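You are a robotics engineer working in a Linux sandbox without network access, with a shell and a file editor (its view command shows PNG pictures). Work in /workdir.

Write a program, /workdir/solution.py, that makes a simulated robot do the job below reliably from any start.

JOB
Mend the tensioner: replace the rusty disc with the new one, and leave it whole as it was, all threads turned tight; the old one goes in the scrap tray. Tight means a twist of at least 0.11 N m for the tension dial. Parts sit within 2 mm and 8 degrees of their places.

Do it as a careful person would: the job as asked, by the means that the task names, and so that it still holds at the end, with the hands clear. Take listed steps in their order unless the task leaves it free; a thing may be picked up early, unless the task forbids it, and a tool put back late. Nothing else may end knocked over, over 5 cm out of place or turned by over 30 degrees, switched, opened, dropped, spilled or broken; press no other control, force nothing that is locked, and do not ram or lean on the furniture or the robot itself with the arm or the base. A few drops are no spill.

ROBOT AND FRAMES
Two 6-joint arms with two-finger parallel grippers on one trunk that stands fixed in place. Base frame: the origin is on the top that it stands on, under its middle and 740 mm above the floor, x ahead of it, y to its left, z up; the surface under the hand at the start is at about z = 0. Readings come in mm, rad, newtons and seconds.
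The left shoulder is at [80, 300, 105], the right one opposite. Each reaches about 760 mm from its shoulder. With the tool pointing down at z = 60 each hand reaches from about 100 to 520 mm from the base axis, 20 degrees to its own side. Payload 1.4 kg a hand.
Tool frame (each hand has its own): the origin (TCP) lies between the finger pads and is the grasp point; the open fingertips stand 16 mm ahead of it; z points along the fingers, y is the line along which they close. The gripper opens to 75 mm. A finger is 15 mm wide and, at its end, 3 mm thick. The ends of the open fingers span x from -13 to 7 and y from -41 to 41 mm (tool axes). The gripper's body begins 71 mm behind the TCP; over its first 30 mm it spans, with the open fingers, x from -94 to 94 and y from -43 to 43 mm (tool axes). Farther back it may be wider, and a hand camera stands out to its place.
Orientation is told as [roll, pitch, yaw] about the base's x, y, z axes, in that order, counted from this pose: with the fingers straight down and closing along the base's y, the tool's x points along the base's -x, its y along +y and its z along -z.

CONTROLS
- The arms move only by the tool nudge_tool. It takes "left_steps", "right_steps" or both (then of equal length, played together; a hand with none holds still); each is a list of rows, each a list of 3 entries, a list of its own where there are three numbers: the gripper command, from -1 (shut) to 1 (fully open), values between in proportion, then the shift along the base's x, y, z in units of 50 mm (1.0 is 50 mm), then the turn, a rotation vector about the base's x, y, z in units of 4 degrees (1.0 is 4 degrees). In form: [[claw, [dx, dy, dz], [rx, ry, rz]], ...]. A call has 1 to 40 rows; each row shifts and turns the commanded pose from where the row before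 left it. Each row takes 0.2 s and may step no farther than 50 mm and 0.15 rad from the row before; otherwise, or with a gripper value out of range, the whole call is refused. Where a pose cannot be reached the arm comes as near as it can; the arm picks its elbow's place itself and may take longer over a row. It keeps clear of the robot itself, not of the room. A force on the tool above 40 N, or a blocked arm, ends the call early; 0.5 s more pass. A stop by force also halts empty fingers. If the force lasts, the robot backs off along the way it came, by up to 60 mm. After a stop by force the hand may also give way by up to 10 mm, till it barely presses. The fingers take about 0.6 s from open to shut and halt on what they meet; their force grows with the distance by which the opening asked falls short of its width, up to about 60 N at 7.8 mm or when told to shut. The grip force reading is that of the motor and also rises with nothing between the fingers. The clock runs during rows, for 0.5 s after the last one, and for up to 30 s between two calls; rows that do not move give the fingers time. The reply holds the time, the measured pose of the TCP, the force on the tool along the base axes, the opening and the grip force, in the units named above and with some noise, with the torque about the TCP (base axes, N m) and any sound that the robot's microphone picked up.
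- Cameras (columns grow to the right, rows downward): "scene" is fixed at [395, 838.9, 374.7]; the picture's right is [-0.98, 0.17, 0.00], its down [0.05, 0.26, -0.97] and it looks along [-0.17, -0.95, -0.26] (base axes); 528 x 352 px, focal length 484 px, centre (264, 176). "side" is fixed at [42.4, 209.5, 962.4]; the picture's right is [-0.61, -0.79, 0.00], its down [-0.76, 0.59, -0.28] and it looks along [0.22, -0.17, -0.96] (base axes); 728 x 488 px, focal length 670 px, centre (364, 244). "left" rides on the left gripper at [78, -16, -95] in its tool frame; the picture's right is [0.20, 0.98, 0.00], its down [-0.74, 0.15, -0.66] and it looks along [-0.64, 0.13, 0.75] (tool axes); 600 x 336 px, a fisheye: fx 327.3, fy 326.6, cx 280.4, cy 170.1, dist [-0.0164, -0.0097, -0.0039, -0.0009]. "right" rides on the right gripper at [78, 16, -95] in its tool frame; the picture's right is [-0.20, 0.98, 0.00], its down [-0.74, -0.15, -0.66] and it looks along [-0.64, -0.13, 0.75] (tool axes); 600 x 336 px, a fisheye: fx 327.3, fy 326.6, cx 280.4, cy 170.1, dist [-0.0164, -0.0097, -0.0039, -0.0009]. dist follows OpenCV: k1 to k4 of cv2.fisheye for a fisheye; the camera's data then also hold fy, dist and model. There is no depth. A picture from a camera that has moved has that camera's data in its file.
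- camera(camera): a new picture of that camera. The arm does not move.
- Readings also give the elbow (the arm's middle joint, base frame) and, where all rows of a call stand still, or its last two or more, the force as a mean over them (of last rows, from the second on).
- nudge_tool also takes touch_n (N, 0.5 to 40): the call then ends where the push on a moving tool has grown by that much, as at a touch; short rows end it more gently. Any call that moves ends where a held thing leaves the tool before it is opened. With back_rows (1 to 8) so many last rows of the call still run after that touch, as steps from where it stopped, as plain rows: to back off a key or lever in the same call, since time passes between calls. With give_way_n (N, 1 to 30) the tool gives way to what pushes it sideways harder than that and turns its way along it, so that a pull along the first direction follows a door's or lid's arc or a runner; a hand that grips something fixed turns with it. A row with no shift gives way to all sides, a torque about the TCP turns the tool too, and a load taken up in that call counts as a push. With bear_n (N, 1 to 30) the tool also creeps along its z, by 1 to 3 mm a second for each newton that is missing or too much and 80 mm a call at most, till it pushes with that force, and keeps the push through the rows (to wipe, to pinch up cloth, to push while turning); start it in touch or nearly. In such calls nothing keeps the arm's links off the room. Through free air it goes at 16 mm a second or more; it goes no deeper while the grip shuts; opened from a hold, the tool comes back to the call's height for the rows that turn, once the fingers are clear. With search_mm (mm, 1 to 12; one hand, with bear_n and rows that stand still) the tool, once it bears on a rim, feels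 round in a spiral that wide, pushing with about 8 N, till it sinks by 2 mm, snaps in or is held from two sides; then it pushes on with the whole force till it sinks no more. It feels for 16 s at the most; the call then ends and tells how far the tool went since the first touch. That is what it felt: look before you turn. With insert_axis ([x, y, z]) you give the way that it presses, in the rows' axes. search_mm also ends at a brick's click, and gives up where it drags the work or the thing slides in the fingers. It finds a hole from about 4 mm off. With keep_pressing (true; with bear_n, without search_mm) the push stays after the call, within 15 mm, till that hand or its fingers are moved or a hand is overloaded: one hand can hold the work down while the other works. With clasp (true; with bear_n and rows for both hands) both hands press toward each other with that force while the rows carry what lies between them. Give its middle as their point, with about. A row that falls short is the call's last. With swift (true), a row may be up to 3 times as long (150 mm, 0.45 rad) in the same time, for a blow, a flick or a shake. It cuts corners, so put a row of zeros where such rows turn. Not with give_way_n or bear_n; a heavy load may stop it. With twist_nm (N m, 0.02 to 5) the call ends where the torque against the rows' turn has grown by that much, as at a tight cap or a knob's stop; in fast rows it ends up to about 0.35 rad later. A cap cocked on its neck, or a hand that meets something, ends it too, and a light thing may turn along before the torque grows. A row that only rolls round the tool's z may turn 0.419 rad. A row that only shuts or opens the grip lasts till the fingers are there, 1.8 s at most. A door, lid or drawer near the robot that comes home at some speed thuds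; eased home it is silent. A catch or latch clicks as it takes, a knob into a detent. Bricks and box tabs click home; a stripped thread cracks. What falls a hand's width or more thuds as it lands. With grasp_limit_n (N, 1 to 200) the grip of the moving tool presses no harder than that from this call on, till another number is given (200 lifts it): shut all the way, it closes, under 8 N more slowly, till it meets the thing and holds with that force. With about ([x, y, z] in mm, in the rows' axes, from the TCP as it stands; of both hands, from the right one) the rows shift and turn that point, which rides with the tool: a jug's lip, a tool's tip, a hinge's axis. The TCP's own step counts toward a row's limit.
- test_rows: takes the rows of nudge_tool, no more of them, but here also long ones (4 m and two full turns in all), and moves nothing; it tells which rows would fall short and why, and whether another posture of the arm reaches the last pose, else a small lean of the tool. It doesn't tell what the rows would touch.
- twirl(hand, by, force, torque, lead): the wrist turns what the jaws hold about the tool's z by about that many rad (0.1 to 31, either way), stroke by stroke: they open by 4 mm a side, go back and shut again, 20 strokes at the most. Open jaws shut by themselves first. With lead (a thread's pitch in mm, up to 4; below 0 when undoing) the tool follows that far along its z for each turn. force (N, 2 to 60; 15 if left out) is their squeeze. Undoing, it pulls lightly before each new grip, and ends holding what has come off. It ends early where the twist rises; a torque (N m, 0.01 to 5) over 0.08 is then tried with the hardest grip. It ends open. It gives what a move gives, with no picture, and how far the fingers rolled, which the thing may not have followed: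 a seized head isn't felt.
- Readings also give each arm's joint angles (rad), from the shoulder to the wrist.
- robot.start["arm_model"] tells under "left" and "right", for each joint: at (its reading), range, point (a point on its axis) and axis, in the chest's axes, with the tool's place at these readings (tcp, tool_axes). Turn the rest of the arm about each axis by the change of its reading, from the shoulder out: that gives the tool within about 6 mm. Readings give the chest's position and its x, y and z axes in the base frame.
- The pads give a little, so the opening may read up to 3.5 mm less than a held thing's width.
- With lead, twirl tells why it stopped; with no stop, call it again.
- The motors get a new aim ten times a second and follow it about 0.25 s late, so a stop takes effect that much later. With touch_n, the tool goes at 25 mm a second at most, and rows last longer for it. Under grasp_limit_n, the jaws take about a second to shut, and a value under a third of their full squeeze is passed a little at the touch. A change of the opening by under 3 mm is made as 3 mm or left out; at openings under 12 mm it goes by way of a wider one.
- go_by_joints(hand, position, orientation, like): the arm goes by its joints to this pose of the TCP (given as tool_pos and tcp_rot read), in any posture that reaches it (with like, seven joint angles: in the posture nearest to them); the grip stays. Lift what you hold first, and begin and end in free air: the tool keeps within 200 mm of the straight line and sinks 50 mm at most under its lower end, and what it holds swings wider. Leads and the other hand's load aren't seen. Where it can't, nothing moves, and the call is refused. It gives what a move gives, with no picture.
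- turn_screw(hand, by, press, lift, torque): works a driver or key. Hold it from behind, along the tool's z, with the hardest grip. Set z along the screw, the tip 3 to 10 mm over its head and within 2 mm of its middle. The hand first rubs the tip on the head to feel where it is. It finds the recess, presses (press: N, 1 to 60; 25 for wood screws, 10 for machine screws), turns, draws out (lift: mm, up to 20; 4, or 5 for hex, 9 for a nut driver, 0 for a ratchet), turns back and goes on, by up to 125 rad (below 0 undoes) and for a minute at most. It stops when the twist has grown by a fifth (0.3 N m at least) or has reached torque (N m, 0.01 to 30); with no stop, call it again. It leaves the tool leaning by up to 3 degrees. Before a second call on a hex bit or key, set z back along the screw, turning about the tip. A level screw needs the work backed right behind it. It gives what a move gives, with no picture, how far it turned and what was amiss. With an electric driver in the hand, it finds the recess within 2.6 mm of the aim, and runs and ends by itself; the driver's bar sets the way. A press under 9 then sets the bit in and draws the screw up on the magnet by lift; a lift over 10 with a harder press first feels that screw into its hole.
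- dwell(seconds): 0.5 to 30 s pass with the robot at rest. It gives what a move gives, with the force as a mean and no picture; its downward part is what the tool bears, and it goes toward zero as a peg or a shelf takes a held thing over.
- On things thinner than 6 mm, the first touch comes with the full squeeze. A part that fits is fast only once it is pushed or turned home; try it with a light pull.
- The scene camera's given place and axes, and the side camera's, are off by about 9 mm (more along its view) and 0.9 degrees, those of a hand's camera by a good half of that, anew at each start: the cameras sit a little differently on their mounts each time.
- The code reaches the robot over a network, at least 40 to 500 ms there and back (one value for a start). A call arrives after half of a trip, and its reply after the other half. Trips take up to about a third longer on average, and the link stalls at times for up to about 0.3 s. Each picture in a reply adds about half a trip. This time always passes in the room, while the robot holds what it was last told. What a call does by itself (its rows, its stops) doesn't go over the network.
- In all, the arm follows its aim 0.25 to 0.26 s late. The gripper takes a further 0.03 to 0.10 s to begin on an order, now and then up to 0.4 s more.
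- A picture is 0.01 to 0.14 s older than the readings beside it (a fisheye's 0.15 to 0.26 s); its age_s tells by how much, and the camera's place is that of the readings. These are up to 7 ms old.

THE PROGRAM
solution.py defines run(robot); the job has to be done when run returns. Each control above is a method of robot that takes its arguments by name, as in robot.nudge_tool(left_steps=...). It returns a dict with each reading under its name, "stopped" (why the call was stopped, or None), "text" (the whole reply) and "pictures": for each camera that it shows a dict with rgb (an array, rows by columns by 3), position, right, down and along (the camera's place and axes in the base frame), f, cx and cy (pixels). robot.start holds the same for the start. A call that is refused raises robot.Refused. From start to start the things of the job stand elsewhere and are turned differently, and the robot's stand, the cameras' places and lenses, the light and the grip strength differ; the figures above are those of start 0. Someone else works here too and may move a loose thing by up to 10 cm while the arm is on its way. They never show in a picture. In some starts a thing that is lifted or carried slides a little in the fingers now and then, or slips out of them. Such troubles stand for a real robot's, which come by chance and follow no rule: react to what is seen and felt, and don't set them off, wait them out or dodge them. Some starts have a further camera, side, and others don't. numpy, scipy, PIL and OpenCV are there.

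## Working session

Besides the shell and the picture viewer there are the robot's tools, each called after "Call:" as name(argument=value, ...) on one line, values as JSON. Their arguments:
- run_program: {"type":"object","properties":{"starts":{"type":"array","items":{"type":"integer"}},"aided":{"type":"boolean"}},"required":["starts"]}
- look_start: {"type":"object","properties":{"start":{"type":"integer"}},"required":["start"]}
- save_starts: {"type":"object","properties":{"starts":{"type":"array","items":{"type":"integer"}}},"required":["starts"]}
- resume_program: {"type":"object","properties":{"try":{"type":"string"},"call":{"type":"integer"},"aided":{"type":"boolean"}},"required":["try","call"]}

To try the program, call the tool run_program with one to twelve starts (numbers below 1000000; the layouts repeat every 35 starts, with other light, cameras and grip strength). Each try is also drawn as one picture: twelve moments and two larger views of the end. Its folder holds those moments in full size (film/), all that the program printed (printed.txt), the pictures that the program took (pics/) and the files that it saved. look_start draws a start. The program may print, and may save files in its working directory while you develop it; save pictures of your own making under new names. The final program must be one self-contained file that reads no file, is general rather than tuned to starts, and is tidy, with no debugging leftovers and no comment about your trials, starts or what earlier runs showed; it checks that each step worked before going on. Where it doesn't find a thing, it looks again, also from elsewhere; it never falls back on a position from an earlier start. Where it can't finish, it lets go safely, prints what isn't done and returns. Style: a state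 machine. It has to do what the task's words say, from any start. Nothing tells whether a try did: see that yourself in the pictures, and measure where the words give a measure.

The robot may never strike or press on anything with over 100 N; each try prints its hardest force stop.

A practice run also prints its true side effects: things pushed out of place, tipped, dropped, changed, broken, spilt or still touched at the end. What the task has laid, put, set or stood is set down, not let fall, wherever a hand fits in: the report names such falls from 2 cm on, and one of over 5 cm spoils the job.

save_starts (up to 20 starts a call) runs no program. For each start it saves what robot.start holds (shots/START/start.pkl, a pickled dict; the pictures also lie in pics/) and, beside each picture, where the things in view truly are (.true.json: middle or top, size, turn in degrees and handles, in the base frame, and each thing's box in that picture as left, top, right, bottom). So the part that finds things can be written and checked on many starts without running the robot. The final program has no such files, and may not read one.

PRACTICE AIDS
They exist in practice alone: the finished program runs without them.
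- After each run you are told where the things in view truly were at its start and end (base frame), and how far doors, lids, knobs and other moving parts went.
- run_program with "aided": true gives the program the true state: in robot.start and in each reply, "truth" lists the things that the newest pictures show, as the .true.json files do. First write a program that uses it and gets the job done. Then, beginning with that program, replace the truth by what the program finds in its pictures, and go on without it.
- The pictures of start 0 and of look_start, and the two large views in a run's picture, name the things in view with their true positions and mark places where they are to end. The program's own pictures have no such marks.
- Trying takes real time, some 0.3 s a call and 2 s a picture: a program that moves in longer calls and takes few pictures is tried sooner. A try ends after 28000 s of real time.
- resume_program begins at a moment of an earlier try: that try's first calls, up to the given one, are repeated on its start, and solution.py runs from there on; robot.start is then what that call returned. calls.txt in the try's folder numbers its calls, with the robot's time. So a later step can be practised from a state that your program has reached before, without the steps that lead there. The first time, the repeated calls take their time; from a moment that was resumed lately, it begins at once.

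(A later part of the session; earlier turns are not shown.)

```bash
cd /workdir && cat src/b_models.py src/c_parts.py
```

```text
# ---------------------------------------------------------------- the fingers and the tensioner

FINGER_TIP = 16.0    # ahead of the TCP
FINGER_FRONT = 6.0   # the fingers' flat side, towards the camera


def finger_edges(width):
    edges = []
    for side in (-1, 1):
        def spot(back, out, up):
            return [FINGER_FRONT - back, side * (width / 2 + out), FINGER_TIP - up]

        edges += [line("dark", spot(0, 3.25, 2), spot(0, 6.73, 22), [0, -side, 0], 12),
                  line("dark", spot(0, 0.9, 0), spot(0, 2.1, 0), [0, 0, -1], 3),
                  line("dark", spot(2, 0.05, 0.05), spot(9, 0.05, 0.05), [0, side, 0], 5),
                  line("dark", spot(12.7, 0.05, 2), spot(23.95, 0.1, 14), [0, side, 0], 10)]
    return edges


def finger_bodies(width):
    """Convex pieces that hold the two fingers, in the tool's axes."""
    cuts = [(16, -5, 3.2), (-8, -25, 7.5), (-30, -45, 17), (-56, -60, 32), (-75, -60, 32)]
    bodies = []
    for side in (-1, 1):
        rings = [[[x, side * (width / 2 + y), z] for x, y in ((FINGER_FRONT, 0), (FINGER_FRONT, thick), (back, 0))]
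                 for z, back, thick in cuts]
        bodies += [np.array(lower + upper) for lower, upper in zip(rings, rings[1:])]
    return bodies


def fit_mount(picture, width, given):
    """The camera's true pose in the tool's axes, from the open fingertips."""
    edges = finger_edges(width)
    coarse = best_shift(picture, edges, inv(given), grid((11, 1), (11, 1), (24, 2)), width=2.0)
    fit = fit_edges(picture, lambda eye: edges, lambda x: inv(shifted(given, x)), [20] * 3 + [0.012] * 3,
                    (4, 3, 2, 2), start=np.r_[-given[:3, :3] @ coarse, 0, 0, 0])
    return fit._replace(pose=inv(fit.pose))


# The tensioner's axes: origin on the table between the posts, x towards the green post, y away from the label.
POSTS = {"yellow": np.array([-42.0, 0, 0]), "green": np.array([42.0, 0, 0])}
BASE_HALF = (85.15, 39.75)
BASE_TOP = 16.0
DIAL_TOP = 114.1
FLANGES = (54.5, 57.5)   # heights of the rims of the lower and of the upper disc


def base_edges(eye):
    """Where the blue base meets the table and the steel plate."""
    (long, wide), low, high = BASE_HALF, 0.55, BASE_TOP
    edges = []
    for side in (-1, 1):
        z = low if side * eye[1] > wide else high
        edges.append(line("blue", [3 - long, side * wide, z], [long - 3, side * wide, z], [0, -side, 0], 40))
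        y = side * (28.87 if side * eye[1] > 28 else 28.0)
        edges.append(line("blue", [-72, y, 24.45], [72, y, 24.45], [0, side, 0], 30))
        edges.append(line("blue", [side * 75.2, -25, 24.45], [side * 75.2, 25, 24.45], [side, 0, 0], 12))
        z = low if side * eye[0] > 107.25 else 3.6
        edges.append(line("blue", [side * 107.25, -9.5, z], [side * 107.25, 9.5, z], [-side, 0, 0], 6))
        for flank in (-1, 1):
            z = low if side * eye[0] > long else high
            clear = 24 if z == high and flank * eye[1] > 0 else 15
            edges.append(line("blue", [side * long, flank * clear, z], [side * long, flank * 37, z], [-side, 0, 0], 6))
            z = low if flank * eye[1] > 11.7 else 3.6
            edges.append(line("blue", [side * 95, flank * 11.7, z], [side * 105, flank * 11.7, z], [0, -flank, 0], 4))
    return edges


def dial_edges(colour, axis, top, eye, layer=0):
    return drum_outline(colour, axis, 16.0, top - 15.6, top - 0.8, eye, layer=layer) + [
        arc(colour, at_height(axis, top), 11.0, 20, outside=True, layer=layer)]


def stack_bodies(axis, top=DIAL_TOP):
    """Convex pieces that hold a post with what is stacked on it up to top."""
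    shapes = [(10, 24, 46), (16, 50, 61), (12, 61, 98), (16, 98, DIAL_TOP)]
    return [drum(axis, 3.5, 46, 112)] + [drum(axis, radius, foot, min(head, top))
                                         for radius, foot, head in shapes if foot < top]


def fit_tensioner(picture, guess, tops, rough=False):
    """The tensioner's pose in the camera's axes, near guess; tops tells how high each post is stacked."""
    about = upright([0, 0, 60])
    sigma, reaches = ([12] * 3 + [0.08] * 3, (25, 20, 15, 10, 6, 4, 3, 2)) if rough else (
        [3] * 3 + [0.015] * 3, (7, 4, 2, 2))

    def model(eye):
        edges = base_edges(eye)
        for colour, top in tops.items():
            if top == DIAL_TOP:
                edges += dial_edges(colour, POSTS[colour], top, eye, layer=1)
        return edges

    def mask(pose):
        bodies = [carry(pose, body) for colour, top in tops.items() for body in stack_bodies(POSTS[colour], top)]
        return np.maximum(picture.cover(bodies, 3), 2 * picture.hidden)

    return fit_edges(picture, model, lambda x: guess @ shifted(about, x) @ inv(about), sigma, reaches, mask)


def find_tensioner(picture):
    """Fits of the tensioner to each pair of a yellow and a green patch that lie as far apart as its dials."""
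    spots = {colour: [picture.on_level((blob.min(0) + blob.max(0)) / 2, DIAL_TOP - 6)
                      for blob in picture.blobs(picture.tint(colour) > least, 40)]
             for colour, least in (("yellow", 0.55), ("green", 0.25))}
    guesses = [upright(at_height((yellow + green) / 2, 0), bearing(green - yellow))
               for yellow in spots["yellow"] for green in spots["green"] if 60 < apart(yellow, green) < 115]
    return [fit_tensioner(picture, inv(picture.pose) @ guess, dict.fromkeys(POSTS, DIAL_TOP), rough=True)
            for guess in guesses]


def rust_on(picture, middle):
    """How brown the near rim of the disc around middle looks."""
    towards = bearing(picture.pose[:3, 3] - middle)
    rim = arc("", middle, 16.0, 11, (towards - 0.9, towards + 0.9)).points
    rim = rim[picture.shows(rim)]
    return list(picture.sample(picture.tint("warm"), picture.pixels_of(rim)))


# ---------------------------------------------------------------- the parts

ORIGIN = np.zeros(3)
POST_TOP = 108.0
THREAD = 4.0         # how far the dial travels on its thread
REST_TOP = 8.0
TRAY_FLOOR = 4.0

# seat: height of the underside on the post; width: where the fingers take it; clear: how far above the
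# underside the fingertips stay; face: radius and height of a ring on it that shows its colour;
# colour: the bounds of some tints, or of the brightness, on that ring.
Part = namedtuple("Part", "name seat height radius width clear edges face colour")
STEEL = {"warm": (-0.2, 0.25), "green": (-0.1, 0.1)}


def hole(radius, z):
    return arc("any", [0, 0, z], radius, 12, outside=True)


def white_collar_edges(eye):
    return drum_outline("any", ORIGIN, 11.0, 0.3, 7.8, eye, 16) + [hole(3.3, 8.0)]


def spring_edges(eye):
    return drum_outline("yellow", ORIGIN, 6.3, 0.7, 15.3, eye, 10)


def black_collar_edges(eye):
    return drum_outline("dark", ORIGIN, 12.0, 0.3, 7.7, eye, 16)


def upper_disc_edges(eye):
    return drum_outline("any", ORIGIN, 16.0, 1.0, 2.8, eye, 22)


def lower_disc_edges(eye):
    return drum_outline("any", ORIGIN, 16.0, 7.2, 9.0, eye, 22) + [hole(3.2, 10.0)]


def stack_of(colour):
    """What a post carries above its felt washer, from the bottom up."""
    return [
        Part("lower disc", 46, 10, 16, 32, 3.0, lower_disc_edges, (11, 10), STEEL),
        Part("upper disc", 56, 10, 16, 16, 5.3, upper_disc_edges, (13, 3), STEEL),
        Part("release collar", 66, 8, 12, 24, 1.5, black_collar_edges, (8, 8), {**STEEL, "light": (0, 0.55)}),
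        Part("tension spring", 74, 16, 6.5, 13, 3.0, spring_edges, (4, 10), {"yellow": (0.35, 3)}),
        Part("spring collar", 90, 8, 11, 22, 1.5, white_collar_edges, (7.5, 8), {**STEEL, "light": (0.55, 3)}),
        Part("tension dial", 98, 16, 16, 32, 3.0, lambda eye: dial_edges(colour, ORIGIN, 16.1, eye), (13.5, 16),
             {colour: (0.3, 3)})]


def rusty(disc):
    return disc._replace(name="rusty disc", colour={"warm": (0.35, 3), "red": (0.2, 1)})


def fit_part(picture, part, guess, sigma, moves=None, hidden=None):
    """The part's pose near guess, in the axes of picture.pose.

    sigma is for its place and its two tilts; the fit begins at the best of the moves, if there are any.
    """
    camera = inv(picture.pose)
    hidden = picture.hidden if hidden is None else hidden
    if moves is not None:
        shift = best_shift(picture, part.edges(inv(camera @ guess)[:3, 3]), camera @ guess,
                           moves @ camera[:3, :3].T, cap=0.15, width=1.6)
        guess = shifted(guess, shift @ camera[:3, :3])
    pixels_per_mm = picture.focal[0] / norm((camera @ guess)[:3, 3])
    fit = fit_edges(picture, part.edges, lambda x: camera @ shifted(guess, x), sigma, (3, 2, 2),
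                    lambda pose: hidden, contrast=0.025, tolerance=max(0.8, 0.5 * pixels_per_mm))
    return fit._replace(pose=shifted(guess, fit.x))


def looks_like(picture, part, spots):
    """At which of the spots the picture has the part's colour."""
    ring = spots[:, None] + arc("", [0, 0, part.face[1]], part.face[0], 8).points
    pixels = picture.pixels_of(ring)
    alike = picture.shows(ring)
    for feature, (low, high) in part.colour.items():
        values = picture.sample(picture.features[feature] if feature == "light" else picture.tint(feature), pixels)
        alike &= (values > low) & (values < high)
    return alike.mean(1) > 0.6


def find_part(picture, part, near, reach, others=()):
    """Where the part stands within reach of near and on its level, away from the places of others; or None."""
    found = []
    for tile in grid((reach + 29, 60), (reach + 29, 60), (0, 1)):
        moves = grid((min(reach, 32), 1.5), (min(reach, 32), 1.5), (0, 1))
        spots = near + tile + moves
        likely = looks_like(picture, part, spots)
        for other in others:
            likely &= apart(spots, other) > 15
        if likely.any():
            fit = fit_part(picture, part, upright(near + tile), [3, 3, 0.3, 0.01, 0.01], moves[likely])
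            if fit.share > 0.62 and fit.hits > 0.45 * sum(len(edge.points) for edge in part.edges(UP)):
                found.append(fit)
    return max(found, key=lambda fit: fit.share).pose[:3, 3] if found else None


def patches(picture, mask, z, sides):
    """Outlines, on the level z, of the patches of a mask whose two sides lie within these bounds."""
    outlines = [cv2.convexHull(picture.on_level(blob, z)[:, :2].astype(np.float32))
                for blob in picture.blobs(mask, 150)]
    return [outline for outline in outlines if all(sides[0] < side < sides[1] for side in cv2.minAreaRect(outline)[1])]


def middle_of(outline, z):
    return at_height(cv2.minAreaRect(outline)[0], z)


def depth_in(outline, point):
    return cv2.pointPolygonTest(outline, (float(point[0]), float(point[1])), True)


def find_tray(picture):
    """The outline of what is seen of the red tray, or None."""
    return max(patches(picture, picture.tint("red") > 0.75, 14, (35, 170)), key=cv2.contourArea, default=None)


def find_rest(picture):
    """The outline of what is seen of the wooden rest, or None."""
    warm, red = picture.tint("warm"), picture.tint("red")
    wood = (warm > 0.3) & (warm < 0.85) & (red > 0.3 * warm) & (red < 0.65 * warm)
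    return max(patches(picture, wood, REST_TOP, (40, 100)), key=cv2.contourArea, default=None)


def is_bare(picture, spot, radius):
    """Whether the picture shows nothing but the plain table around a spot."""
    points = spot + grid((radius, 1.5), (radius, 1.5), (0, 1))
    points = points[apart(points, spot) < radius]
    seen = picture.shows(points)
    pixels = picture.pixels_of(points[seen])
    smooth = cv2.GaussianBlur(picture.features["light"], (0, 0), 1.2)
    marked = np.hypot(*np.gradient(smooth)) > 0.03
    marked |= (abs(picture.tint("warm")) > 0.25) | (smooth < 0.4)
    return seen.mean() > 0.5 and (picture.sample(marked.astype(np.uint8), pixels) > 0).sum() < 6
```

```bash
cd /workdir && cat src/d_arm.py dev/dev.py
```

```text
# ---------------------------------------------------------------- the arm

FULL_OPEN = 75.0
LEANS = np.arange(0, 0.9, 0.06)
LEVER = np.array([1, 1, 1, 200, 200, 200])   # weighs turns against shifts


class Arm:
    """One arm with its hand camera. Its poses are the true ones, as far as the pictures have shown them."""

    def __init__(self, robot, side):
        self.robot, self.side = robot, side
        model = robot.start["arm_model"][side]
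        chest = frame(nearest_rotation(np.transpose(robot.start["chest axes"])), robot.start["chest position"])
        self.used = np.flatnonzero(norm(model["axis"], axis=1))
        axes = np.array(model["axis"])[self.used] @ chest[:3, :3].T
        self.axes = axes / norm(axes, axis=1)[:, None]
        self.pivots = carry(chest, model["point"])[self.used]
        self.zero = np.array(model["at"])[self.used]
        self.limits = np.array(model["range"])[self.used].T
        self.tool = chest @ frame(nearest_rotation(np.transpose(model["tool_axes"])), model["tcp"])
        self.foot = at_height(self.pivots[0], 0)
        self.errors = np.zeros(9)       # of the six joint readings and of the foot's place
        self.sightings = []             # joint readings, and where the camera truly was
        self.trim = np.zeros(6)         # what those errors left unexplained at the last sighting
        self.trim_place = self.foot
        self.opening = FULL_OPEN
        self.note(robot.start)
        picture = Picture(robot.start["pictures"][side])
        self.mount = inv(self.read) @ picture.pose   # the camera's pose in the tool's axes
        self.given_mount, self.mount_shifts = self.mount, []
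        self.measure_mount(picture)

    # ---- kinematics

    def chain(self, joints):
        """The tool's pose for these joint angles, and its derivatives."""
        moved, axes, pivots = np.eye(4), [], []
        for axis, pivot, angle in zip(self.axes, self.pivots, joints - self.zero):
            axes.append(moved[:3, :3] @ axis)
            pivots.append(carry(moved, pivot))
            rot = turn(axis * angle)
            moved = moved @ frame(rot, pivot - rot @ pivot)
        pose = moved @ self.tool
        return pose, np.hstack([np.cross(axes, pose[:3, 3] - np.array(pivots)), axes]).T

    def modelled(self, joints):
        pose, slope = self.chain(joints + self.errors[:6])
        return shifted(pose, self.errors[6:]), slope

    def trim_at(self, pose):
        return self.trim * np.exp(-(apart(pose[:3, 3], self.trim_place) / 70) ** 2)

    def joints_for(self, pose, joints, margin=0.0):
        """Joint readings for a true pose, and whether they reach it."""
        goal = shifted(pose, -self.trim_at(pose))
        for _ in range(25):
            now, slope = self.modelled(joints)
            miss, slope = gap(goal, now) * LEVER, slope * LEVER[:, None]
            if norm(miss) < 0.05:
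                return joints, True
            step = np.linalg.solve(slope.T @ slope + 25 * np.eye(6), slope.T @ miss)
            before, joints = joints, np.clip(joints + step / max(1, 2 * abs(step).max()),
                                             self.limits[0] + margin, self.limits[1] - margin)
            if abs(joints - before).max() < 1e-4:
                break
        return joints, False

    def reaches(self, pose):
        return self.joints_for(pose, self.zero, margin=0.02)[1]

    def within_reach(self, pose):
        """The pose, leant outwards no more than the arm needs to reach it."""
        axis = heading(self.azimuth(pose[:3, 3]) - np.pi / 2)
        leant = (shifted(pose, np.r_[ORIGIN, lean * axis]) for lean in LEANS)
        return next(filter(self.reaches, leant), pose)

    def azimuth(self, point):
        return bearing(point - self.foot)

    def measure_mount(self, picture):
        fit = fit_mount(picture, self.width, self.given_mount)
        if fit.hits > 42:
            self.mount_shifts.append(fit.x)
            self.mount = shifted(self.given_mount, np.median(self.mount_shifts, 0))

    def calibrate(self, camera):
        """Add a sighting of the camera at this true pose, and find the errors that explain all sightings."""
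        self.sightings.append((self.joints, camera))
        prior = np.diag(0.5 / np.array([0.04] * 6 + [25.0] * 3))
        for _ in range(3):
            slopes, misses = [prior], [-prior @ self.errors]
            for joints, seen in self.sightings:
                now, slope = self.modelled(joints)
                slopes.append(np.hstack([slope, np.eye(6)[:, :3]]) * LEVER[:, None])
                misses.append(gap(seen @ inv(self.mount), now) * LEVER)
            self.errors = self.errors + np.linalg.lstsq(np.vstack(slopes), np.concatenate(misses), rcond=None)[0]
        self.correct(camera)

    def correct(self, camera):
        """Take it that the camera is now at this pose."""
        pose = camera @ inv(self.mount)
        self.trim, self.trim_place = gap(pose, self.modelled(self.joints)[0]), pose[:3, 3]

    # ---- readings

    def note(self, reply):
        self.reply = reply
        self.read = frame(Rotation.from_euler("xyz", reply[f"{self.side}_tcp_rot"]).as_matrix() @ DOWN,
                          reply[f"{self.side}_tool_pos"])
        joints = np.array(reply[f"{self.side}_joint angles"])[self.used]
        now, slope = self.chain(joints)
        self.joints = joints + np.linalg.lstsq(slope, gap(self.read, now), rcond=None)[0]
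        self.width = reply[f"{self.side}_grip_width"]

    @property
    def pose(self):
        pose = self.modelled(self.joints)[0]
        return shifted(pose, self.trim_at(pose))

    def picture(self):
        picture = Picture(self.robot.camera(camera=self.side)["pictures"][self.side])
        picture.pose = self.pose @ self.mount
        picture.hidden = picture.cover([carry(inv(self.mount), body) for body in finger_bodies(self.width)], 2)
        return picture

    # ---- moves

    def path(self, start, goal, pace):
        """Poses from start to goal that swing round the arm's foot, one for each row."""
        azimuths = [self.azimuth(pose[:3, 3]) for pose in (start, goal)]
        first, last = (inv(upright(self.foot, angle)) @ pose for angle, pose in zip(azimuths, (start, goal)))
        swing, change = wrapped(azimuths[1] - azimuths[0]), gap(last, first)
        length = np.hypot(norm(change[:3]), swing * max(first[0, 3], last[0, 3]))
        count = int(max(length, 230 * norm(change[3:] + swing * UP)) / pace) + 1
        return [upright(self.foot, azimuths[0] + swing * i / count) @ shifted(first, change * i / count)
                for i in range(1, count + 1)]

    def rows(self, goals, pace, start=None):
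        poses = [self.pose if start is None else start]
        for goal in goals:
            poses += self.path(poses[-1], goal, pace)
        joints, aims, rows = self.joints, [], []
        for pose in poses:
            joints = self.joints_for(pose, joints)[0]
            aims.append(self.chain(joints)[0])
        for before, after in zip(aims, aims[1:]):
            step = gap(after, before)
            count = int(max(norm(step[:3]) / 48, norm(step[3:]) / 0.145)) + 1
            rows += [self.row(step / count)] * count
        return rows

    def row(self, step=np.zeros(6)):
        return [2 * self.opening / FULL_OPEN - 1, (step[:3] / 50).tolist(), (np.degrees(step[3:]) / 4).tolist()]

    def nudge(self, rows, **options):
        """Play rows; tells whether they were stopped."""
        for first in range(0, len(rows), 40):
            self.note(self.robot.nudge_tool(**{f"{self.side}_steps": rows[first:first + 40]}, **options))
            if self.reply["stopped"]:
                return True
        return False

    def move(self, *goals, pace=30.0, start=None, **options):
        """Go through the goals. The rows count from start, if given, and else from where the tool is."""
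        return self.nudge(self.rows(goals, pace, start) + [self.row()], **options)

    def accepts(self, *goals):
        """Whether the robot can go through the goals without meeting its own body."""
        rows = self.rows(goals, 45.0)[:40]
        return "fall short" not in self.robot.test_rows(**{f"{self.side}_steps": rows})["text"]

    def open(self, width):
        self.opening = min(width, FULL_OPEN)
        self.nudge([self.row()])

    def shut(self, force):
        self.opening = 0.0
        self.nudge([self.row()], grasp_limit_n=force)




# ================= development hooks
import pickle, builtins, time as _time, os, traceback
np.set_printoptions(precision=2, suppress=True, linewidth=200)
_log=None; _calls=[0]; _job=[None]
def log(*a):
    global _log
    _log=_log or open('log.txt','w',buffering=1); builtins.print(*a,file=_log)
class Spy:
    def __init__(s,r): s.r=r; s.start=r.start; s.Refused=r.Refused; s.truth=None
    def __getattr__(s,k):
        f=getattr(s.r,k)
        def g(**kw):
            _calls[0]+=1; out=f(**kw)
            if k=='camera': s.last_cam=out
            if k=='test_rows' and 'fall short' in out['text']: log('    test_rows:',out['text'][:300].replace('\n',' | '))
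            return out
        return g
def _wrap(cls,name,after):
    f=getattr(cls,name)
    def g(self,*a,**k):
        out=f(self,*a,**k); after(self,out,*a,**k); return out
    setattr(cls,name,g)
def _nudged(s,out,rows,**k):
    P=s.pose; r=s.reply
    extra=[f'{q}:{str(v)[:150]}' for q,v in r.items() if 'reach' in q or 'sound' in q or 'heard' in q or 'microphone' in q]
    log(f"  #{_calls[0]} t{r['time']} {s.side[0]} n{len(rows)}",P[:3,3].round(1),'tilt',np.degrees(P[:2,2]).round(1),'F',r[s.side+'_wrist_force'],'Tz',r[s.side+'_wrist_torque'][2],'w',s.width,*[f'{a}={b}' for a,b in k.items()],(r['stopped'] or '')[11:75],*extra)
_wrap(Arm,'nudge',_nudged)
def _pictured(s,p):
    j=_job[0]; c=s.robot.last_cam
    pickle.dump(dict(pictures=c['pictures'],truth=c.get('truth'),cam=p.pose,mount=s.mount,width=s.width,joints=s.joints,pose=s.pose,W=j.tensioner,state=j._state,
        held=j.held and (j.held.part.name,j.held.point,j.held.lean),places=dict(j.places)),open(f'{_calls[0]:03d}.pkl','wb'))
_wrap(Arm,'picture',_pictured)
_ft=fit_tensioner
def fit_tensioner(p,g,tops,rough=False):
    f=_ft(p,g,tops,rough); _job[0]._ft=f
    if _job[0]._state not in('SURVEY','CALIBRATE') and (rough or f.hits<90): log('    tens',rough,f.hits,round(f.share,2))
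    return f
_fp=fit_part
def fit_part(p,part,guess,sigma,moves=None,hidden=None):
    f=_fp(p,part,guess,sigma,moves,hidden); _job[0]._fp=f; return f
def _looked(s,p,at_tensioner=False):
    t=f'    #{_calls[0]} look'
    if at_tensioner: t+=f' tens {s._ft.hits} tcp-post {(s.arm.pose[:3,3]-s.post).round(2)} trim {s.arm.trim[:3].round(1)}{np.degrees(s.arm.trim[3:]).round(1)}'
    if s.held:
        t+=f' held {s._fp.hits}/{s._fp.share:.2f} pt {s.held.point} dz {s._fp.x[2]:.2f} tilt {np.degrees(s._fp.x[3:]).round(1)}'
        if at_tensioner: t+=f' rel {carry(s.arm.pose,s.held.point)-s.post}'
    log(t)
_wrap(Job,'look',_looked)
_fnd=find_part
def find_part(p,part,near,reach,others=()):
    o=_fnd(p,part,near,reach,others); f=getattr(_job[0],'_fp',None); log('    find',part.name,near,reach,'->',o,f and (f.hits,round(f.share,2))); return o
_bare=is_bare
def is_bare(p,s,r):
    o=_bare(p,s,r); log('    bare',s,o); return o
_wrap(Arm,'measure_mount',lambda s,o,p:log('    mount',s.side,len(s.mount_shifts),s.mount_shifts and s.mount_shifts[-1]*[1,1,1,57,57,57]))
_wrap(Arm,'calibrate',lambda s,o,c:log('    calib',np.degrees(s.errors[:6]),s.errors[6:],'trim',s.trim[:3],np.degrees(s.trim[3:])))
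_wrap(Job,'stance',lambda s,o,f,place,*a,**k:log('    stance',place,o and np.degrees([wrapped(o[0]-s.arm.azimuth(place)),o[1]]).round()))
_wrap(Job,'set_down',lambda s,o,*a,**k:log('    stands',o))
_wrap(Job,'dial_rise',lambda s,o:log('    rise',o,s._fp.hits))
_wrap(Job,'calibrate',lambda s,o:log('    tensioner',s.tensioner[:3,3],np.degrees(bearing(s.tensioner[:3,0])),s.colour,s.old and s.old.seat,'lean',s.lean,'rest',s.rest is not None and cv2.minAreaRect(s.rest),'tray',s.tray is not None and cv2.minAreaRect(s.tray)))
def _freeze(j):
    nm=lambda p:p and p.name
    d={k:v for k,v in vars(j).items() if k not in('robot','arms','arm','_ft','_fp')}
    d.update(stack=[nm(p) for p in j.stack],mended=[nm(p) for p in j.mended],old=j.old and j.old.seat,wanted=nm(j.wanted),held=j.held and (nm(j.held.part),*j.held[1:]))
    d['arms']=[{k:v for k,v in vars(a).items() if k!='robot'} for a in j.arms]; d['arm']=j.arm and j.arms.index(j.arm); return d
def _thaw(d,robot):
    j=Job.__new__(Job); vars(j).update(globals().get('DEFAULTS',{})); vars(j).update(d); j.robot=robot; j.arms=[]
    for v in d['arms']:
        a=Arm.__new__(Arm); vars(a).update(v); a.robot=robot; j.arms.append(a)
    j.arm=None if d['arm'] is None else j.arms[d['arm']]
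    if j.colour:
        S=stack_of(j.colour); base=[p for p in S if p.seat==d['old']][0]; j.old=rusty(base)
        P={p.name:p for p in S+[j.old,base._replace(name='new disc')]}
        j.stack=[P[n] for n in d['stack']]; j.mended=[P[n] for n in d['mended']]; j.wanted=P.get(d['wanted']); j.held=d['held'] and Held(P[d['held'][0]],*d['held'][1:])
    return j
def _state_hook(name):
    f=getattr(Job,name)
    def g(s):
        s._state=name.upper()
        if name!='choose':
            log(f'== {name.upper()} at call {_calls[0]}',s.held.part.name if s.held else s.wanted.name if s.wanted and name in('pick','search') else '')
            pickle.dump(_freeze(s),open(f'state{_calls[0]:03d}.pk','wb'))
            if name in globals().get('STOP_AT',()): return State.DONE
        return f(s)
    setattr(Job,name,g)
for _s in State:
    if _s is not State.DONE: _state_hook(_s.name.lower())
def run(robot):
    robot=Spy(robot); t=_time.process_time()
    if globals().get('RESUME'):
        d=pickle.loads(RESUME[1]); _calls[0]=RESUME[0]; j=_job[0]=_thaw(d,robot); first=State[d['_state']]
        j.survey=lambda:(vars(j).pop('survey'),first)[1]
    else:
        _job[0]=j=Job(robot)
    try: j.run()
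    except Exception: log(traceback.format_exc()); raise
    log('cpu',_time.process_time()-t)
    for c in robot.start['pictures']:
        if c in('scene','side') or j.arm and c==j.arm.side:
            o=robot.camera(camera=c); log('END',c,[(t.get('name'),t.get('middle')) for t in o.get('truth') or []])
```

```bash
cd /workdir && cat src/e_job.py
```

```text
# ---------------------------------------------------------------- the job

HIGH = 146.0         # a TCP this high carries a part clear over the dials
LOW = 70.0
HOVER = 45.0
ROLL = 1.4           # the hand turns the dial from this far on one side to as far on the other
PITCH = 1.0
GRIP = 28.0
TOUCH = 3.0
SNUG_NM = 0.1
TIGHT_NM = 0.28

# point: the middle of the part's underside in the tool's axes; lean: of the hand while the part is upright.
Held = namedtuple("Held", "part point lean")


class State(Enum):
    SURVEY = auto()
    CALIBRATE = auto()
    CHOOSE = auto()
    UNSCREW = auto()
    TAKE_OFF = auto()
    PARK = auto()
    SCRAP = auto()
    SEARCH = auto()
    PICK = auto()
    PUT_ON = auto()
    SCREW_ON = auto()
    TIGHTEN = auto()
    RECOVER = auto()
    LET_GO = auto()
    RETREAT = auto()
    DONE = auto()


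class Stuck(Exception):
    """The job cannot go on."""


class Slipped(Exception):
    """The part has left the fingers."""


def hand_points(width):
    """Points on the outside of the fingers, the gripper's body and the wrist, in the tool's axes."""
    fingers = finger_bodies(width)
    return np.vstack(fingers + [(body[:3] + body[3:]) / 2 for body in fingers]
                     + [grid((94, 23.5), (43, 21.5), (0, 1)) - 71 * UP,
                        [[-130, 0, -200], [-45, 50, -200], [-45, -50, -200]]])


def grip_pose(part, place, yaw, lean):
    """The tool's pose for taking a part whose underside is at place."""
    return tool_down(place + (part.clear + FINGER_FRONT * np.sin(lean)) * UP, yaw, lean, (0.5, 0, FINGER_TIP))


def at_least(pose, z):
    return shifted(pose, max(0.0, z - pose[2, 3]) * UP)


class Job:
    """A state machine: each state is the method of that name, which returns the next state."""

    def __init__(self, robot):
        self.robot = robot
        self.arms = [Arm(robot, side) for side in ("left", "right")]
        self.arm = None
        self.tensioner = None
        self.colour = None          # of the dial on the post that is mended
        self.post = None
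        self.lean = 0.0             # with which the hand works at the post
        self.stack = []             # the parts on that post, from the bottom up
        self.mended = []            # and those that are to be there in the end
        self.old = None             # the rusty disc
        self.places = {}            # of the loose parts, by name
        self.levels = []            # points where the table was felt
        self.rest = None            # outlines, as last seen
        self.tray = None
        self.wanted = None
        self.held = None
        self.scrapped = False
        self.tight = False

    def run(self):
        state, visits = State.SURVEY, Counter()
        while state is not State.DONE:
            visits[state] += 1
            try:
                if visits[state] > (40 if state is State.CHOOSE else 15):
                    raise Stuck("too many attempts")
                state = getattr(self, state.name.lower())()
            except Slipped:
                state = State.RECOVER
            except (Stuck, self.robot.Refused) as trouble:
                print(f"Stopped in {state.name}: {trouble}")
                state = {State.LET_GO: State.RETREAT, State.RETREAT: State.DONE}.get(state, State.LET_GO)
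        self.report()

    def report(self):
        undone = [text for text, done in (
            ("the rusty disc is not in the scrap tray", self.scrapped),
            ("the stack is not built up with the new disc", self.mended and self.stack == self.mended),
            ("the dial has not been turned tight", self.tight)) if not done]
        print("Not done: " + "; ".join(undone) + "." if undone else "The tensioner is mended.")

    # ---- seeing

    def tops(self):
        tops = dict.fromkeys(POSTS, DIAL_TOP)
        if self.colour:
            tops[self.colour] = self.stack[-1].seat + self.stack[-1].height if self.stack else self.mended[0].seat
        return tops

    def held_pose(self):
        return self.arm.pose @ inv(tool_down(ORIGIN, 0, self.held.lean, self.held.point))

    def look(self, at_tensioner=False):
        """A picture. One of the tensioner corrects the hand's pose; a held part is measured in the fingers."""
        picture = self.arm.picture()
        fingers = picture.hidden
        if self.held:
            body = drum(ORIGIN, self.held.part.radius, 0, self.held.part.height)
            picture.hidden = fingers | picture.cover([carry(inv(picture.pose) @ self.held_pose(), body)], 5)
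        if at_tensioner:
            for rough in (False, True):
                fit = fit_tensioner(picture, inv(picture.pose) @ self.tensioner, self.tops(), rough)
                if fit.hits > 60 and fit.share > 0.65:
                    picture.pose = self.tensioner @ inv(fit.pose)
                    self.arm.correct(picture.pose)
                    break
        if self.held:
            fit = fit_part(picture, self.held.part, self.held_pose(), [2, 2, 0.15, 0.03, 0.03], hidden=fingers)
            if fit.share > 0.5:
                point = carry(inv(self.arm.pose), fit.pose[:3, 3])
                point[1:] = point[1] if fit.hits > 15 else 0.0, self.held.point[2]
                self.held = self.held._replace(point=point)
        return picture

    def note_furniture(self, picture):
        """Remember the fullest views of the rest and of the tray."""
        for name, outline in (("rest", find_rest(picture)), ("tray", find_tray(picture))):
            known = getattr(self, name)
            if outline is not None and (known is None or cv2.contourArea(outline) > cv2.contourArea(known)):
                setattr(self, name, outline)

    def on_table(self, point, above=0.0):
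        """The point, at the height at which the table was felt nearby."""
        weights = [1 / (apart(level, point) + 5) ** 3 for level in self.levels]
        felt = np.average([level[2] for level in self.levels], weights=weights) if weights else 0.0
        return at_height(point, felt + above)

    def others(self, part):
        return [place for name, place in self.places.items() if name != part.name]

    # ---- moving

    def room(self, pose, width, part=None):
        """How far the hand, at this pose, stays from each thing but the part and from the board behind."""
        things = [(carry(self.tensioner, post), 16, DIAL_TOP) for post in POSTS.values()]
        things += [(carry(self.tensioner, [x, 0, 0]), 48, 25) for x in (-62, -20, 20, 62)]
        things += [(place, 16, place[2] + 16) for name, place in self.places.items() if not part or name != part.name]
        points = carry(pose, hand_points(width))
        gaps = [np.maximum(apart(points, middle) - radius, points[:, 2] - top).min() for middle, radius, top in things]
        behind = carry(inv(self.tensioner), points)
        board = max(105.0, carry(inv(self.tensioner), pose[:3, 3])[1] + 55)
        return np.array(gaps + [(board + 0.4 * behind[:, 2] - behind[:, 1]).min()])

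    def travel(self, goal):
        """Go up, across and down to the goal, no higher than the things on the way need."""
        arm = self.arm
        for height in (LOW, HIGH):
            route = [arm.within_reach(at_least(pose, height)) for pose in (arm.pose, goal)]
            if all(self.room(pose, arm.opening).min() > 15 for pose in arm.path(*route, 20)):
                break
        stopped = arm.move(*route, goal)
        self.check_grip()
        if stopped:
            raise Stuck(arm.reply["stopped"])

    def rise(self, by, **options):
        stopped = self.arm.move(shifted(self.arm.pose, by * UP), **{"pace": 10, **options})
        self.check_grip()
        return stopped

    def withdraw(self, arm, inward):
        """Draw a hand up and back, to look this far inwards from straight ahead."""
        azimuth = -np.sign(arm.foot[1]) * inward
        arm.opening = FULL_OPEN
        arm.move(arm.within_reach(at_least(arm.pose, 165)),
                 arm.within_reach(tool_down(arm.foot + 175 * heading(azimuth) + 170 * UP, azimuth, 0.1)))

    def stance(self, pose_for, place, width, part=None, leans=LEANS):
        """The yaw and lean with which the hand best works at a place; pose_for(yaw, lean) is its pose there."""
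        arm, choices = self.arm, []
        for swing in np.arange(-4, 5) * 0.35:
            yaw = arm.azimuth(place) + swing
            for lean in leans:
                pose = pose_for(yaw, lean)
                if arm.reaches(pose) and arm.reaches(shifted(pose, HOVER * UP)):
                    crowding = (np.maximum(16 - self.room(pose, width, part), 0) ** 2).sum()
                    choices.append((crowding + 10 * swing ** 2 + 200 * lean, yaw, lean, pose))
                    break
        for _, yaw, lean, pose in sorted(choices, key=lambda choice: choice[0]):
            if arm.accepts(arm.within_reach(at_least(pose, HIGH)), shifted(pose, HOVER * UP), pose):
                return yaw, lean
        return None

    def view_of(self, point, yaw, z=150.0, lean=0.0):
        """A pose at height z whose camera sees the point beside the fingertips, or None."""
        for lean in LEANS[LEANS >= lean]:
            pose = tool_down(z * UP, yaw, lean)
            eye, ray = carry(pose, self.arm.mount[:3, 3]), pose[:3, :3] @ [-0.42, 0, 0.91]
            pose = shifted(pose, at_height(point - eye - ray * (point[2] - eye[2]) / ray[2], 0))
            if self.arm.reaches(pose):
                clear = self.room(pose, FULL_OPEN).min() > 12 and carry(inv(self.tensioner), pose[:3, 3])[1] < 80
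                return pose if clear and self.arm.accepts(self.arm.within_reach(at_least(pose, HIGH)), pose) else None
        return None

    def views(self, first=None):
        """Pictures of the table, each with the point that it is aimed at: first that one, then the nearest."""
        arm = self.arm
        side = np.sign(arm.foot[1])
        points = [arm.foot + radius * heading(side * angle) for radius, angles in (
            (150, (-1.0, -0.2, 0.6)), (280, (-1.2, -0.7, -0.2, 0.3)), (420, (-1.2, -0.85, -0.5, -0.15, 0.2)))
            for angle in angles]
        points.sort(key=lambda point: apart(point, self.post if first is None else first))
        for point in ([] if first is None else [at_height(first, 0)]) + points:
            poses = (self.view_of(point, arm.azimuth(point) + swing) for swing in (0, -0.7, 0.7, -1.4, 1.4))
            pose = next((pose for pose in poses if pose is not None), None)
            if pose is not None:
                self.travel(pose)
                yield self.look(), point

    # ---- holding

    def check_grip(self):
        if self.held and self.arm.width < self.held.part.width - 5:
            raise Slipped

    def holding(self, place, yaw, lean=None):
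        """The tool's pose that brings the held part's underside to a place."""
        return tool_down(place, yaw, self.held.lean if lean is None else lean, self.held.point)

    def take_hold(self, part, place, lean):
        """Shut the fingers on the part that stands at place; tells whether they have it."""
        self.arm.shut(GRIP)
        if not part.width - 4 < self.arm.width < part.width + 2:
            self.arm.open(2 * part.radius + 18)
            return False
        self.held = Held(part, carry(inv(self.arm.pose), place) * [1, 0, 1], lean)
        return True

    def set_down(self, place, yaw, lean=None):
        """Lower the held part till it stands, let go and draw back; where it stood is returned."""
        arm, part = self.arm, self.held.part
        arm.move(self.holding(place + 12 * UP, yaw, lean), pace=12)
        for _ in range(3):
            self.check_grip()
            arm.move(self.holding(place - 12 * UP, yaw, lean), pace=2, touch_n=TOUCH)
            self.check_grip()
            stands = carry(arm.pose, self.held.point)
            if stands[2] < place[2] + 5:
                break
        self.held = None
        arm.open(part.width + 14)
        self.rise(HOVER - 10)
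        return stands

    # ---- states: finding the work

    def survey(self):
        """Look for the tensioner with both hands, and give the job to the nearer one."""
        for inward in (0.7, 0.1, 1.1, -0.5):
            found = []
            for arm in self.arms:
                self.withdraw(arm, inward)
                picture = arm.picture()
                arm.measure_mount(picture)
                found += [(fit.hits, picture.pose @ fit.pose) for fit in find_tensioner(picture)]
            hits, pose = max(found, key=lambda item: item[0], default=(0, None))
            if hits > 110:
                self.tensioner = upright(at_height(carry(pose, 50 * UP), 0), bearing(pose[:3, 0]))
                self.arm, idle = sorted(self.arms, key=lambda arm: apart(arm.foot, pose[:3, 3]))
                self.withdraw(idle, -0.4)
                return State.CALIBRATE
        raise Stuck("the tensioner is not in sight")

    def calibrate(self):
        """View the tensioner from several sides, to learn the arm's errors and which disc is rusty."""
        arm, middle = self.arm, carry(self.tensioner, 20 * UP)
        rust = {(colour, index): [] for colour in POSTS for index in (0, 1)}
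        for view in (None, (0, 165, 0.3), (-0.9, 150, 0.4), (0.9, 150, 0.4), (0.5, 155, 0), (-0.5, 155, 0)):
            if view:
                swing, z, lean = view
                pose = self.view_of(middle, arm.azimuth(middle) + swing, z, lean)
                if pose is None:
                    continue
                self.travel(pose)
            picture = arm.picture()
            arm.measure_mount(picture)
            fits = find_tensioner(picture) + [
                fit_tensioner(picture, inv(picture.pose) @ self.tensioner, self.tops(), rough=True)]
            fit = max(fits, key=lambda fit: fit.hits)
            if fit.hits > 100 and fit.share > 0.65:
                picture.pose = self.tensioner @ inv(fit.pose)
                arm.calibrate(picture.pose)
                self.note_furniture(picture)
                for colour, index in rust:
                    rust[colour, index] += rust_on(picture, carry(self.tensioner, POSTS[colour] + FLANGES[index] * UP))
        if len(arm.sightings) < 3 or not arm.mount_shifts:
            return State.SURVEY
        rust = {disc: np.median(values or [0]) for disc, values in rust.items()}
        self.colour, index = max(rust, key=rust.get)
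        self.post = carry(self.tensioner, POSTS[self.colour])
        self.stack = stack_of(self.colour)
        self.mended = list(self.stack)
        self.old = self.stack[index] = rusty(self.stack[index])
        self.mended[index] = self.mended[index]._replace(name="new disc")
        above = at_height(self.post, POST_TOP + 28)
        self.lean = next(lean for lean in LEANS if arm.reaches(tool_down(above, arm.azimuth(above), lean)))
        return State.CHOOSE

    def choose(self):
        """The next step, from where the parts are."""
        if self.old in self.stack:
            return State.UNSCREW if len(self.stack) == len(self.mended) else State.TAKE_OFF
        if self.scrapped and self.stack == self.mended:
            return State.SCREW_ON
        self.wanted = self.mended[len(self.stack)] if self.scrapped else self.old
        return State.PICK if self.wanted.name in self.places else State.SEARCH

    # ---- states: taking apart

    def reach_down(self, part, rise=0.0):
        """Bring the open fingers round a part on the post."""
        arm = self.arm
        goal = grip_pose(part, at_height(self.post, part.seat + rise), arm.azimuth(self.post), self.lean)
        arm.opening = part.width + 16
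        self.travel(arm.within_reach(at_least(goal, HIGH - 6)))
        self.look(at_tensioner=True)
        arm.move(at_least(goal, HIGH - 10), shifted(goal, 5 * UP), pace=10)
        for _ in range(5):
            self.look(at_tensioner=True)
            miss = gap(goal, arm.pose)
            if norm(miss[:2]) < 1.2 and abs(miss[2]) < 0.8:
                break
            arm.move(goal, pace=3, touch_n=2 * TOUCH)

    def at_dial(self, roll, rise):
        dial = self.mended[-1]
        return grip_pose(dial, at_height(self.post, dial.seat + rise + 1), self.arm.azimuth(self.post) + roll,
                         self.lean)

    def unscrew(self):
        """Turn the dial back stroke by stroke till a light pull brings it off."""
        arm, dial = self.arm, self.stack[-1]
        self.reach_down(dial, 1)
        for stroke in range(20):
            before, after = (min(THREAD, turns * PITCH * ROLL / np.pi) for turns in (stroke, stroke + 1))
            arm.move(self.at_dial(-ROLL, before))
            if not self.take_hold(dial, at_height(self.post, dial.seat + before), self.lean):
                self.rise(25)
                return State.UNSCREW
            arm.move(self.at_dial(ROLL, after), start=self.at_dial(-ROLL, before))
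            z = arm.pose[2, 3]
            if not self.rise(11, pace=2.5, touch_n=TOUCH) and arm.pose[2, 3] > z + 6:
                self.stack.pop()
                self.travel(self.holding(at_height(self.post, POST_TOP + 10), arm.azimuth(self.post)))
                self.look(at_tensioner=True)
                return State.PARK
            self.held = None
            arm.open(dial.width + 16)
        raise Stuck("the dial does not come off")

    def take_off(self):
        """Lift the top part off the post."""
        part = self.stack[-1]
        self.reach_down(part)
        if not self.take_hold(part, at_height(self.post, part.seat), self.lean):
            self.rise(HIGH - 6 - self.arm.pose[2, 3])
            return State.TAKE_OFF
        self.stack.pop()
        self.look(at_tensioner=True)
        self.arm.move(self.holding(at_height(self.post, POST_TOP + 8), self.arm.azimuth(self.post)), pace=7)
        self.check_grip()
        return State.SCRAP if part == self.old else State.PARK

    def parking_spots(self):
        """Places for a part, away from all that is known to be there, the nearest to the post first."""
        arm = self.arm
        spots = self.post + grid((320, 12), (320, 12), (0, 1))
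        local, radius = carry(inv(self.tensioner), spots), apart(spots, arm.foot)
        free = (radius > 175) & (radius < 360) & (local[:, 1] < 20) & (spots[:, 0] > arm.foot[0] + 60)
        free &= apart(spots, ORIGIN) > 190
        for post in POSTS.values():
            free &= apart(local, post) > 122
        for place in self.places.values():
            free &= apart(spots, place) > 58
        for outline in (self.rest, self.tray):
            if outline is not None:
                free &= np.array([depth_in(outline, spot) < -45 for spot in spots])
        spots = spots[free]
        while len(spots):
            spot = spots[np.argmin(apart(spots, self.post))]
            yield self.on_table(spot)
            spots = spots[apart(spots, spot) > 35]

    def park(self):
        """Stand the held part on a bare spot of the table."""
        part = self.held.part
        for spot in self.parking_spots():
            stance = self.stance(lambda yaw, lean: self.holding(spot, yaw), spot, part.width + 14,
                                 leans=[self.held.lean])
            if stance is None:
                continue
            self.travel(self.holding(spot + 70 * UP, stance[0]))
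            if is_bare(self.look(), spot, 30):
                stands = self.set_down(spot, stance[0])
                self.levels.append(stands)
                seen = find_part(self.look(), part, stands, 10)
                self.places[part.name], self.wanted = stands, part
                return State.CHOOSE if seen is not None else State.SEARCH
        raise Stuck(f"there is no room for the {part.name}")

    def scrap(self):
        """Lay the rusty disc in the middle of the tray."""
        for picture, _ in self.views(None if self.tray is None else middle_of(self.tray, 0)):
            tray = find_tray(picture)
            if tray is not None:
                break
        else:
            raise Stuck("the scrap tray is not in sight")
        known, self.tray = self.tray, tray
        spot = self.on_table(middle_of(tray, 0), TRAY_FLOOR)
        if known is None or apart(spot, middle_of(known, 0)) > 15:
            return State.SCRAP
        stance = self.stance(lambda yaw, lean: self.holding(spot, yaw, lean), spot, self.old.width + 14)
        if stance is None:
            raise Stuck("the scrap tray is out of reach")
        self.travel(self.holding(spot + 60 * UP, *stance))
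        tray = find_tray(self.look())
        if tray is None or depth_in(tray, spot) < 20:
            return State.SCRAP
        self.set_down(spot, *stance)
        self.scrapped = True
        return State.CHOOSE

    # ---- states: putting together

    def search(self):
        """Look over the table for the wanted part."""
        part = self.wanted
        first = self.places.get(part.name, None if self.rest is None else middle_of(self.rest, 0))
        self.arm.opening = FULL_OPEN
        for picture, point in self.views(first):
            rest, place = find_rest(picture), None
            if rest is not None:
                self.rest = rest
                place = find_part(picture, part, self.on_table(middle_of(rest, 0), REST_TOP), 22, self.others(part))
            if place is None:
                place = find_part(picture, part, self.on_table(point), 150, self.others(part))
            if place is not None:
                self.places[part.name] = place
                return State.CHOOSE
        raise Stuck(f"the {part.name} is not in sight")

    def pick(self):
        """Take the wanted part up from where it stands."""
        arm, part = self.arm, self.wanted
        place = self.places[part.name]
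        width = 2 * part.radius + 20
        stance = self.stance(lambda yaw, lean: grip_pose(part, place, yaw, lean), place, width, part,
                             LEANS[LEANS >= self.lean])
        if stance is None:
            raise Stuck(f"the {part.name} is out of reach")
        arm.opening = width
        self.travel(shifted(grip_pose(part, place, *stance), HOVER * UP))
        for step in range(6):
            seen = find_part(self.look(), part, place, 8 if step else 25, self.others(part))
            if seen is None:
                self.rise(max(0.0, LOW - arm.pose[2, 3]))
                return State.SEARCH
            place = self.places[part.name] = at_height(seen, place[2])
            goal = grip_pose(part, place, *stance)
            miss = gap(goal, arm.pose)
            if norm(miss[:2]) < 1.3 and abs(miss[2]) < 0.8 or step == 5:
                break
            if step:
                arm.move(goal, pace=3, touch_n=2 * TOUCH)
            else:
                arm.move(shifted(goal, 25 * UP), shifted(goal, 6 * UP), pace=10)
        if not self.take_hold(part, place, stance[1]):
            self.rise(HOVER)
            return State.SEARCH
        del self.places[part.name]
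        self.rise(20)
        return State.SCRAP if part == self.old else State.PUT_ON

    def line_up(self):
        """Bring the hole of the held part just over the post's tip, coming from above."""
        for above in (6, 4.5, 3.5, 3, 2.5, 2.5, 2.5):
            self.look(at_tensioner=True)
            miss = carry(self.arm.pose, self.held.point) - at_height(self.post, POST_TOP)
            if norm(miss[:2]) < 0.55 and 0 < miss[2] < 7:
                return
            self.arm.move(self.holding(at_height(self.post, POST_TOP + above), self.arm.azimuth(self.post)), pace=6)
            self.check_grip()

    def put_on(self):
        """Thread the held part onto the post and lower it to its seat."""
        arm, part = self.arm, self.held.part
        yaw, is_dial = arm.azimuth(self.post), part == self.mended[-1]
        seat = part.seat + is_dial * THREAD
        self.travel(arm.within_reach(self.holding(at_height(self.post, POST_TOP + 14), yaw)))
        self.line_up()
        for attempt in range(8):
            arm.move(self.holding(at_height(self.post, seat - 7), yaw), pace=2, touch_n=TOUCH + attempt // 3 * 2)
            self.check_grip()
            self.look(at_tensioner=True)
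            z = carry(arm.pose, self.held.point)[2]
            if z < seat + 2.5:
                break
            if z > POST_TOP - 3:
                self.rise(5)
                self.line_up()
        else:
            self.rise(POST_TOP + 10 - z)
            raise Stuck(f"the {part.name} does not go onto the post")
        if is_dial:
            arm.move(self.at_dial(-ROLL, THREAD - 2), start=self.at_dial(0, THREAD))
        self.stack.append(part)
        self.held = None
        arm.open(part.width + 14)
        self.rise(HIGH - 6 - arm.pose[2, 3])
        return State.CHOOSE

    def dial_rise(self):
        """How far the dial stands above its seat, or None where it is not seen on the post."""
        dial = self.mended[-1]
        fit = fit_part(self.look(at_tensioner=True), dial, upright(at_height(self.post, dial.seat + THREAD / 2)),
                       [0.3, 0.3, 3, 0.02, 0.02], grid((0, 1), (0, 1), (5, 0.5)))
        return fit.pose[2, 3] - dial.seat if fit.share > 0.6 else None

    def screw_on(self):
        """Run the dial down its thread with a light grip till it is snug."""
        arm, dial = self.arm, self.mended[-1]
        self.reach_down(dial, THREAD / 2)
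        rise = self.dial_rise()
        if rise is None:
            raise Stuck("the dial is not on its post")
        for _ in range(14):
            arm.move(self.at_dial(ROLL, rise))
            arm.shut(GRIP / 2)
            snug = arm.move(self.at_dial(-ROLL, rise - 1.2), start=self.at_dial(ROLL, rise), twist_nm=SNUG_NM)
            arm.open(dial.width + 16)
            rise = max(0.0, rise - PITCH * ROLL / np.pi)
            if snug:
                break
        arm.move(self.at_dial(0, rise))
        rise = self.dial_rise()
        return State.TIGHTEN if rise is not None and rise < 0.8 else State.SCREW_ON

    def tighten(self):
        """Turn the dial slowly till the twist stops the hand, and once more to see that it holds."""
        arm, dial = self.arm, self.mended[-1]
        arm.move(self.at_dial(0.8, 0))
        arm.shut(1.3 * GRIP)
        stops = 0
        for _ in range(3):
            roll = wrapped(bearing(-arm.pose[:3, 0]) - arm.azimuth(self.post))
            arm.move(self.at_dial(roll - 0.8, -0.1), start=self.at_dial(roll, 0), pace=5, twist_nm=TIGHT_NM)
            stops = stops + 1 if "torque" in (arm.reply["stopped"] or "") else 0
            if stops == 2:
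                break
        arm.open(dial.width + 16)
        arm.move(self.at_dial(0, 0))
        rise = self.dial_rise()
        self.tight = stops == 2 and rise is not None and rise < 0.8
        return State.RETREAT if self.tight else State.SCREW_ON

    # ---- states: troubles and the end

    def recover(self):
        """Find out where a part that left the fingers has gone."""
        part, self.held = self.held.part, None
        self.places[part.name], self.wanted = self.on_table(self.arm.pose[:3, 3]), part
        self.arm.open(part.width + 16)
        self.rise(max(0.0, HIGH - 6 - self.arm.pose[2, 3]))
        return State.SEARCH

    def let_go(self):
        """Stand a held part on the table before giving up."""
        if self.held:
            self.park()
        return State.RETREAT

    def retreat(self):
        if self.arm:
            if not self.held:
                self.arm.open(max(self.arm.width, 48))
            self.rise(max(0.0, HIGH - 6 - self.arm.pose[2, 3]))
            self.withdraw(self.arm, 0.0)
        return State.DONE


def run(robot):
    Job(robot).run()
```

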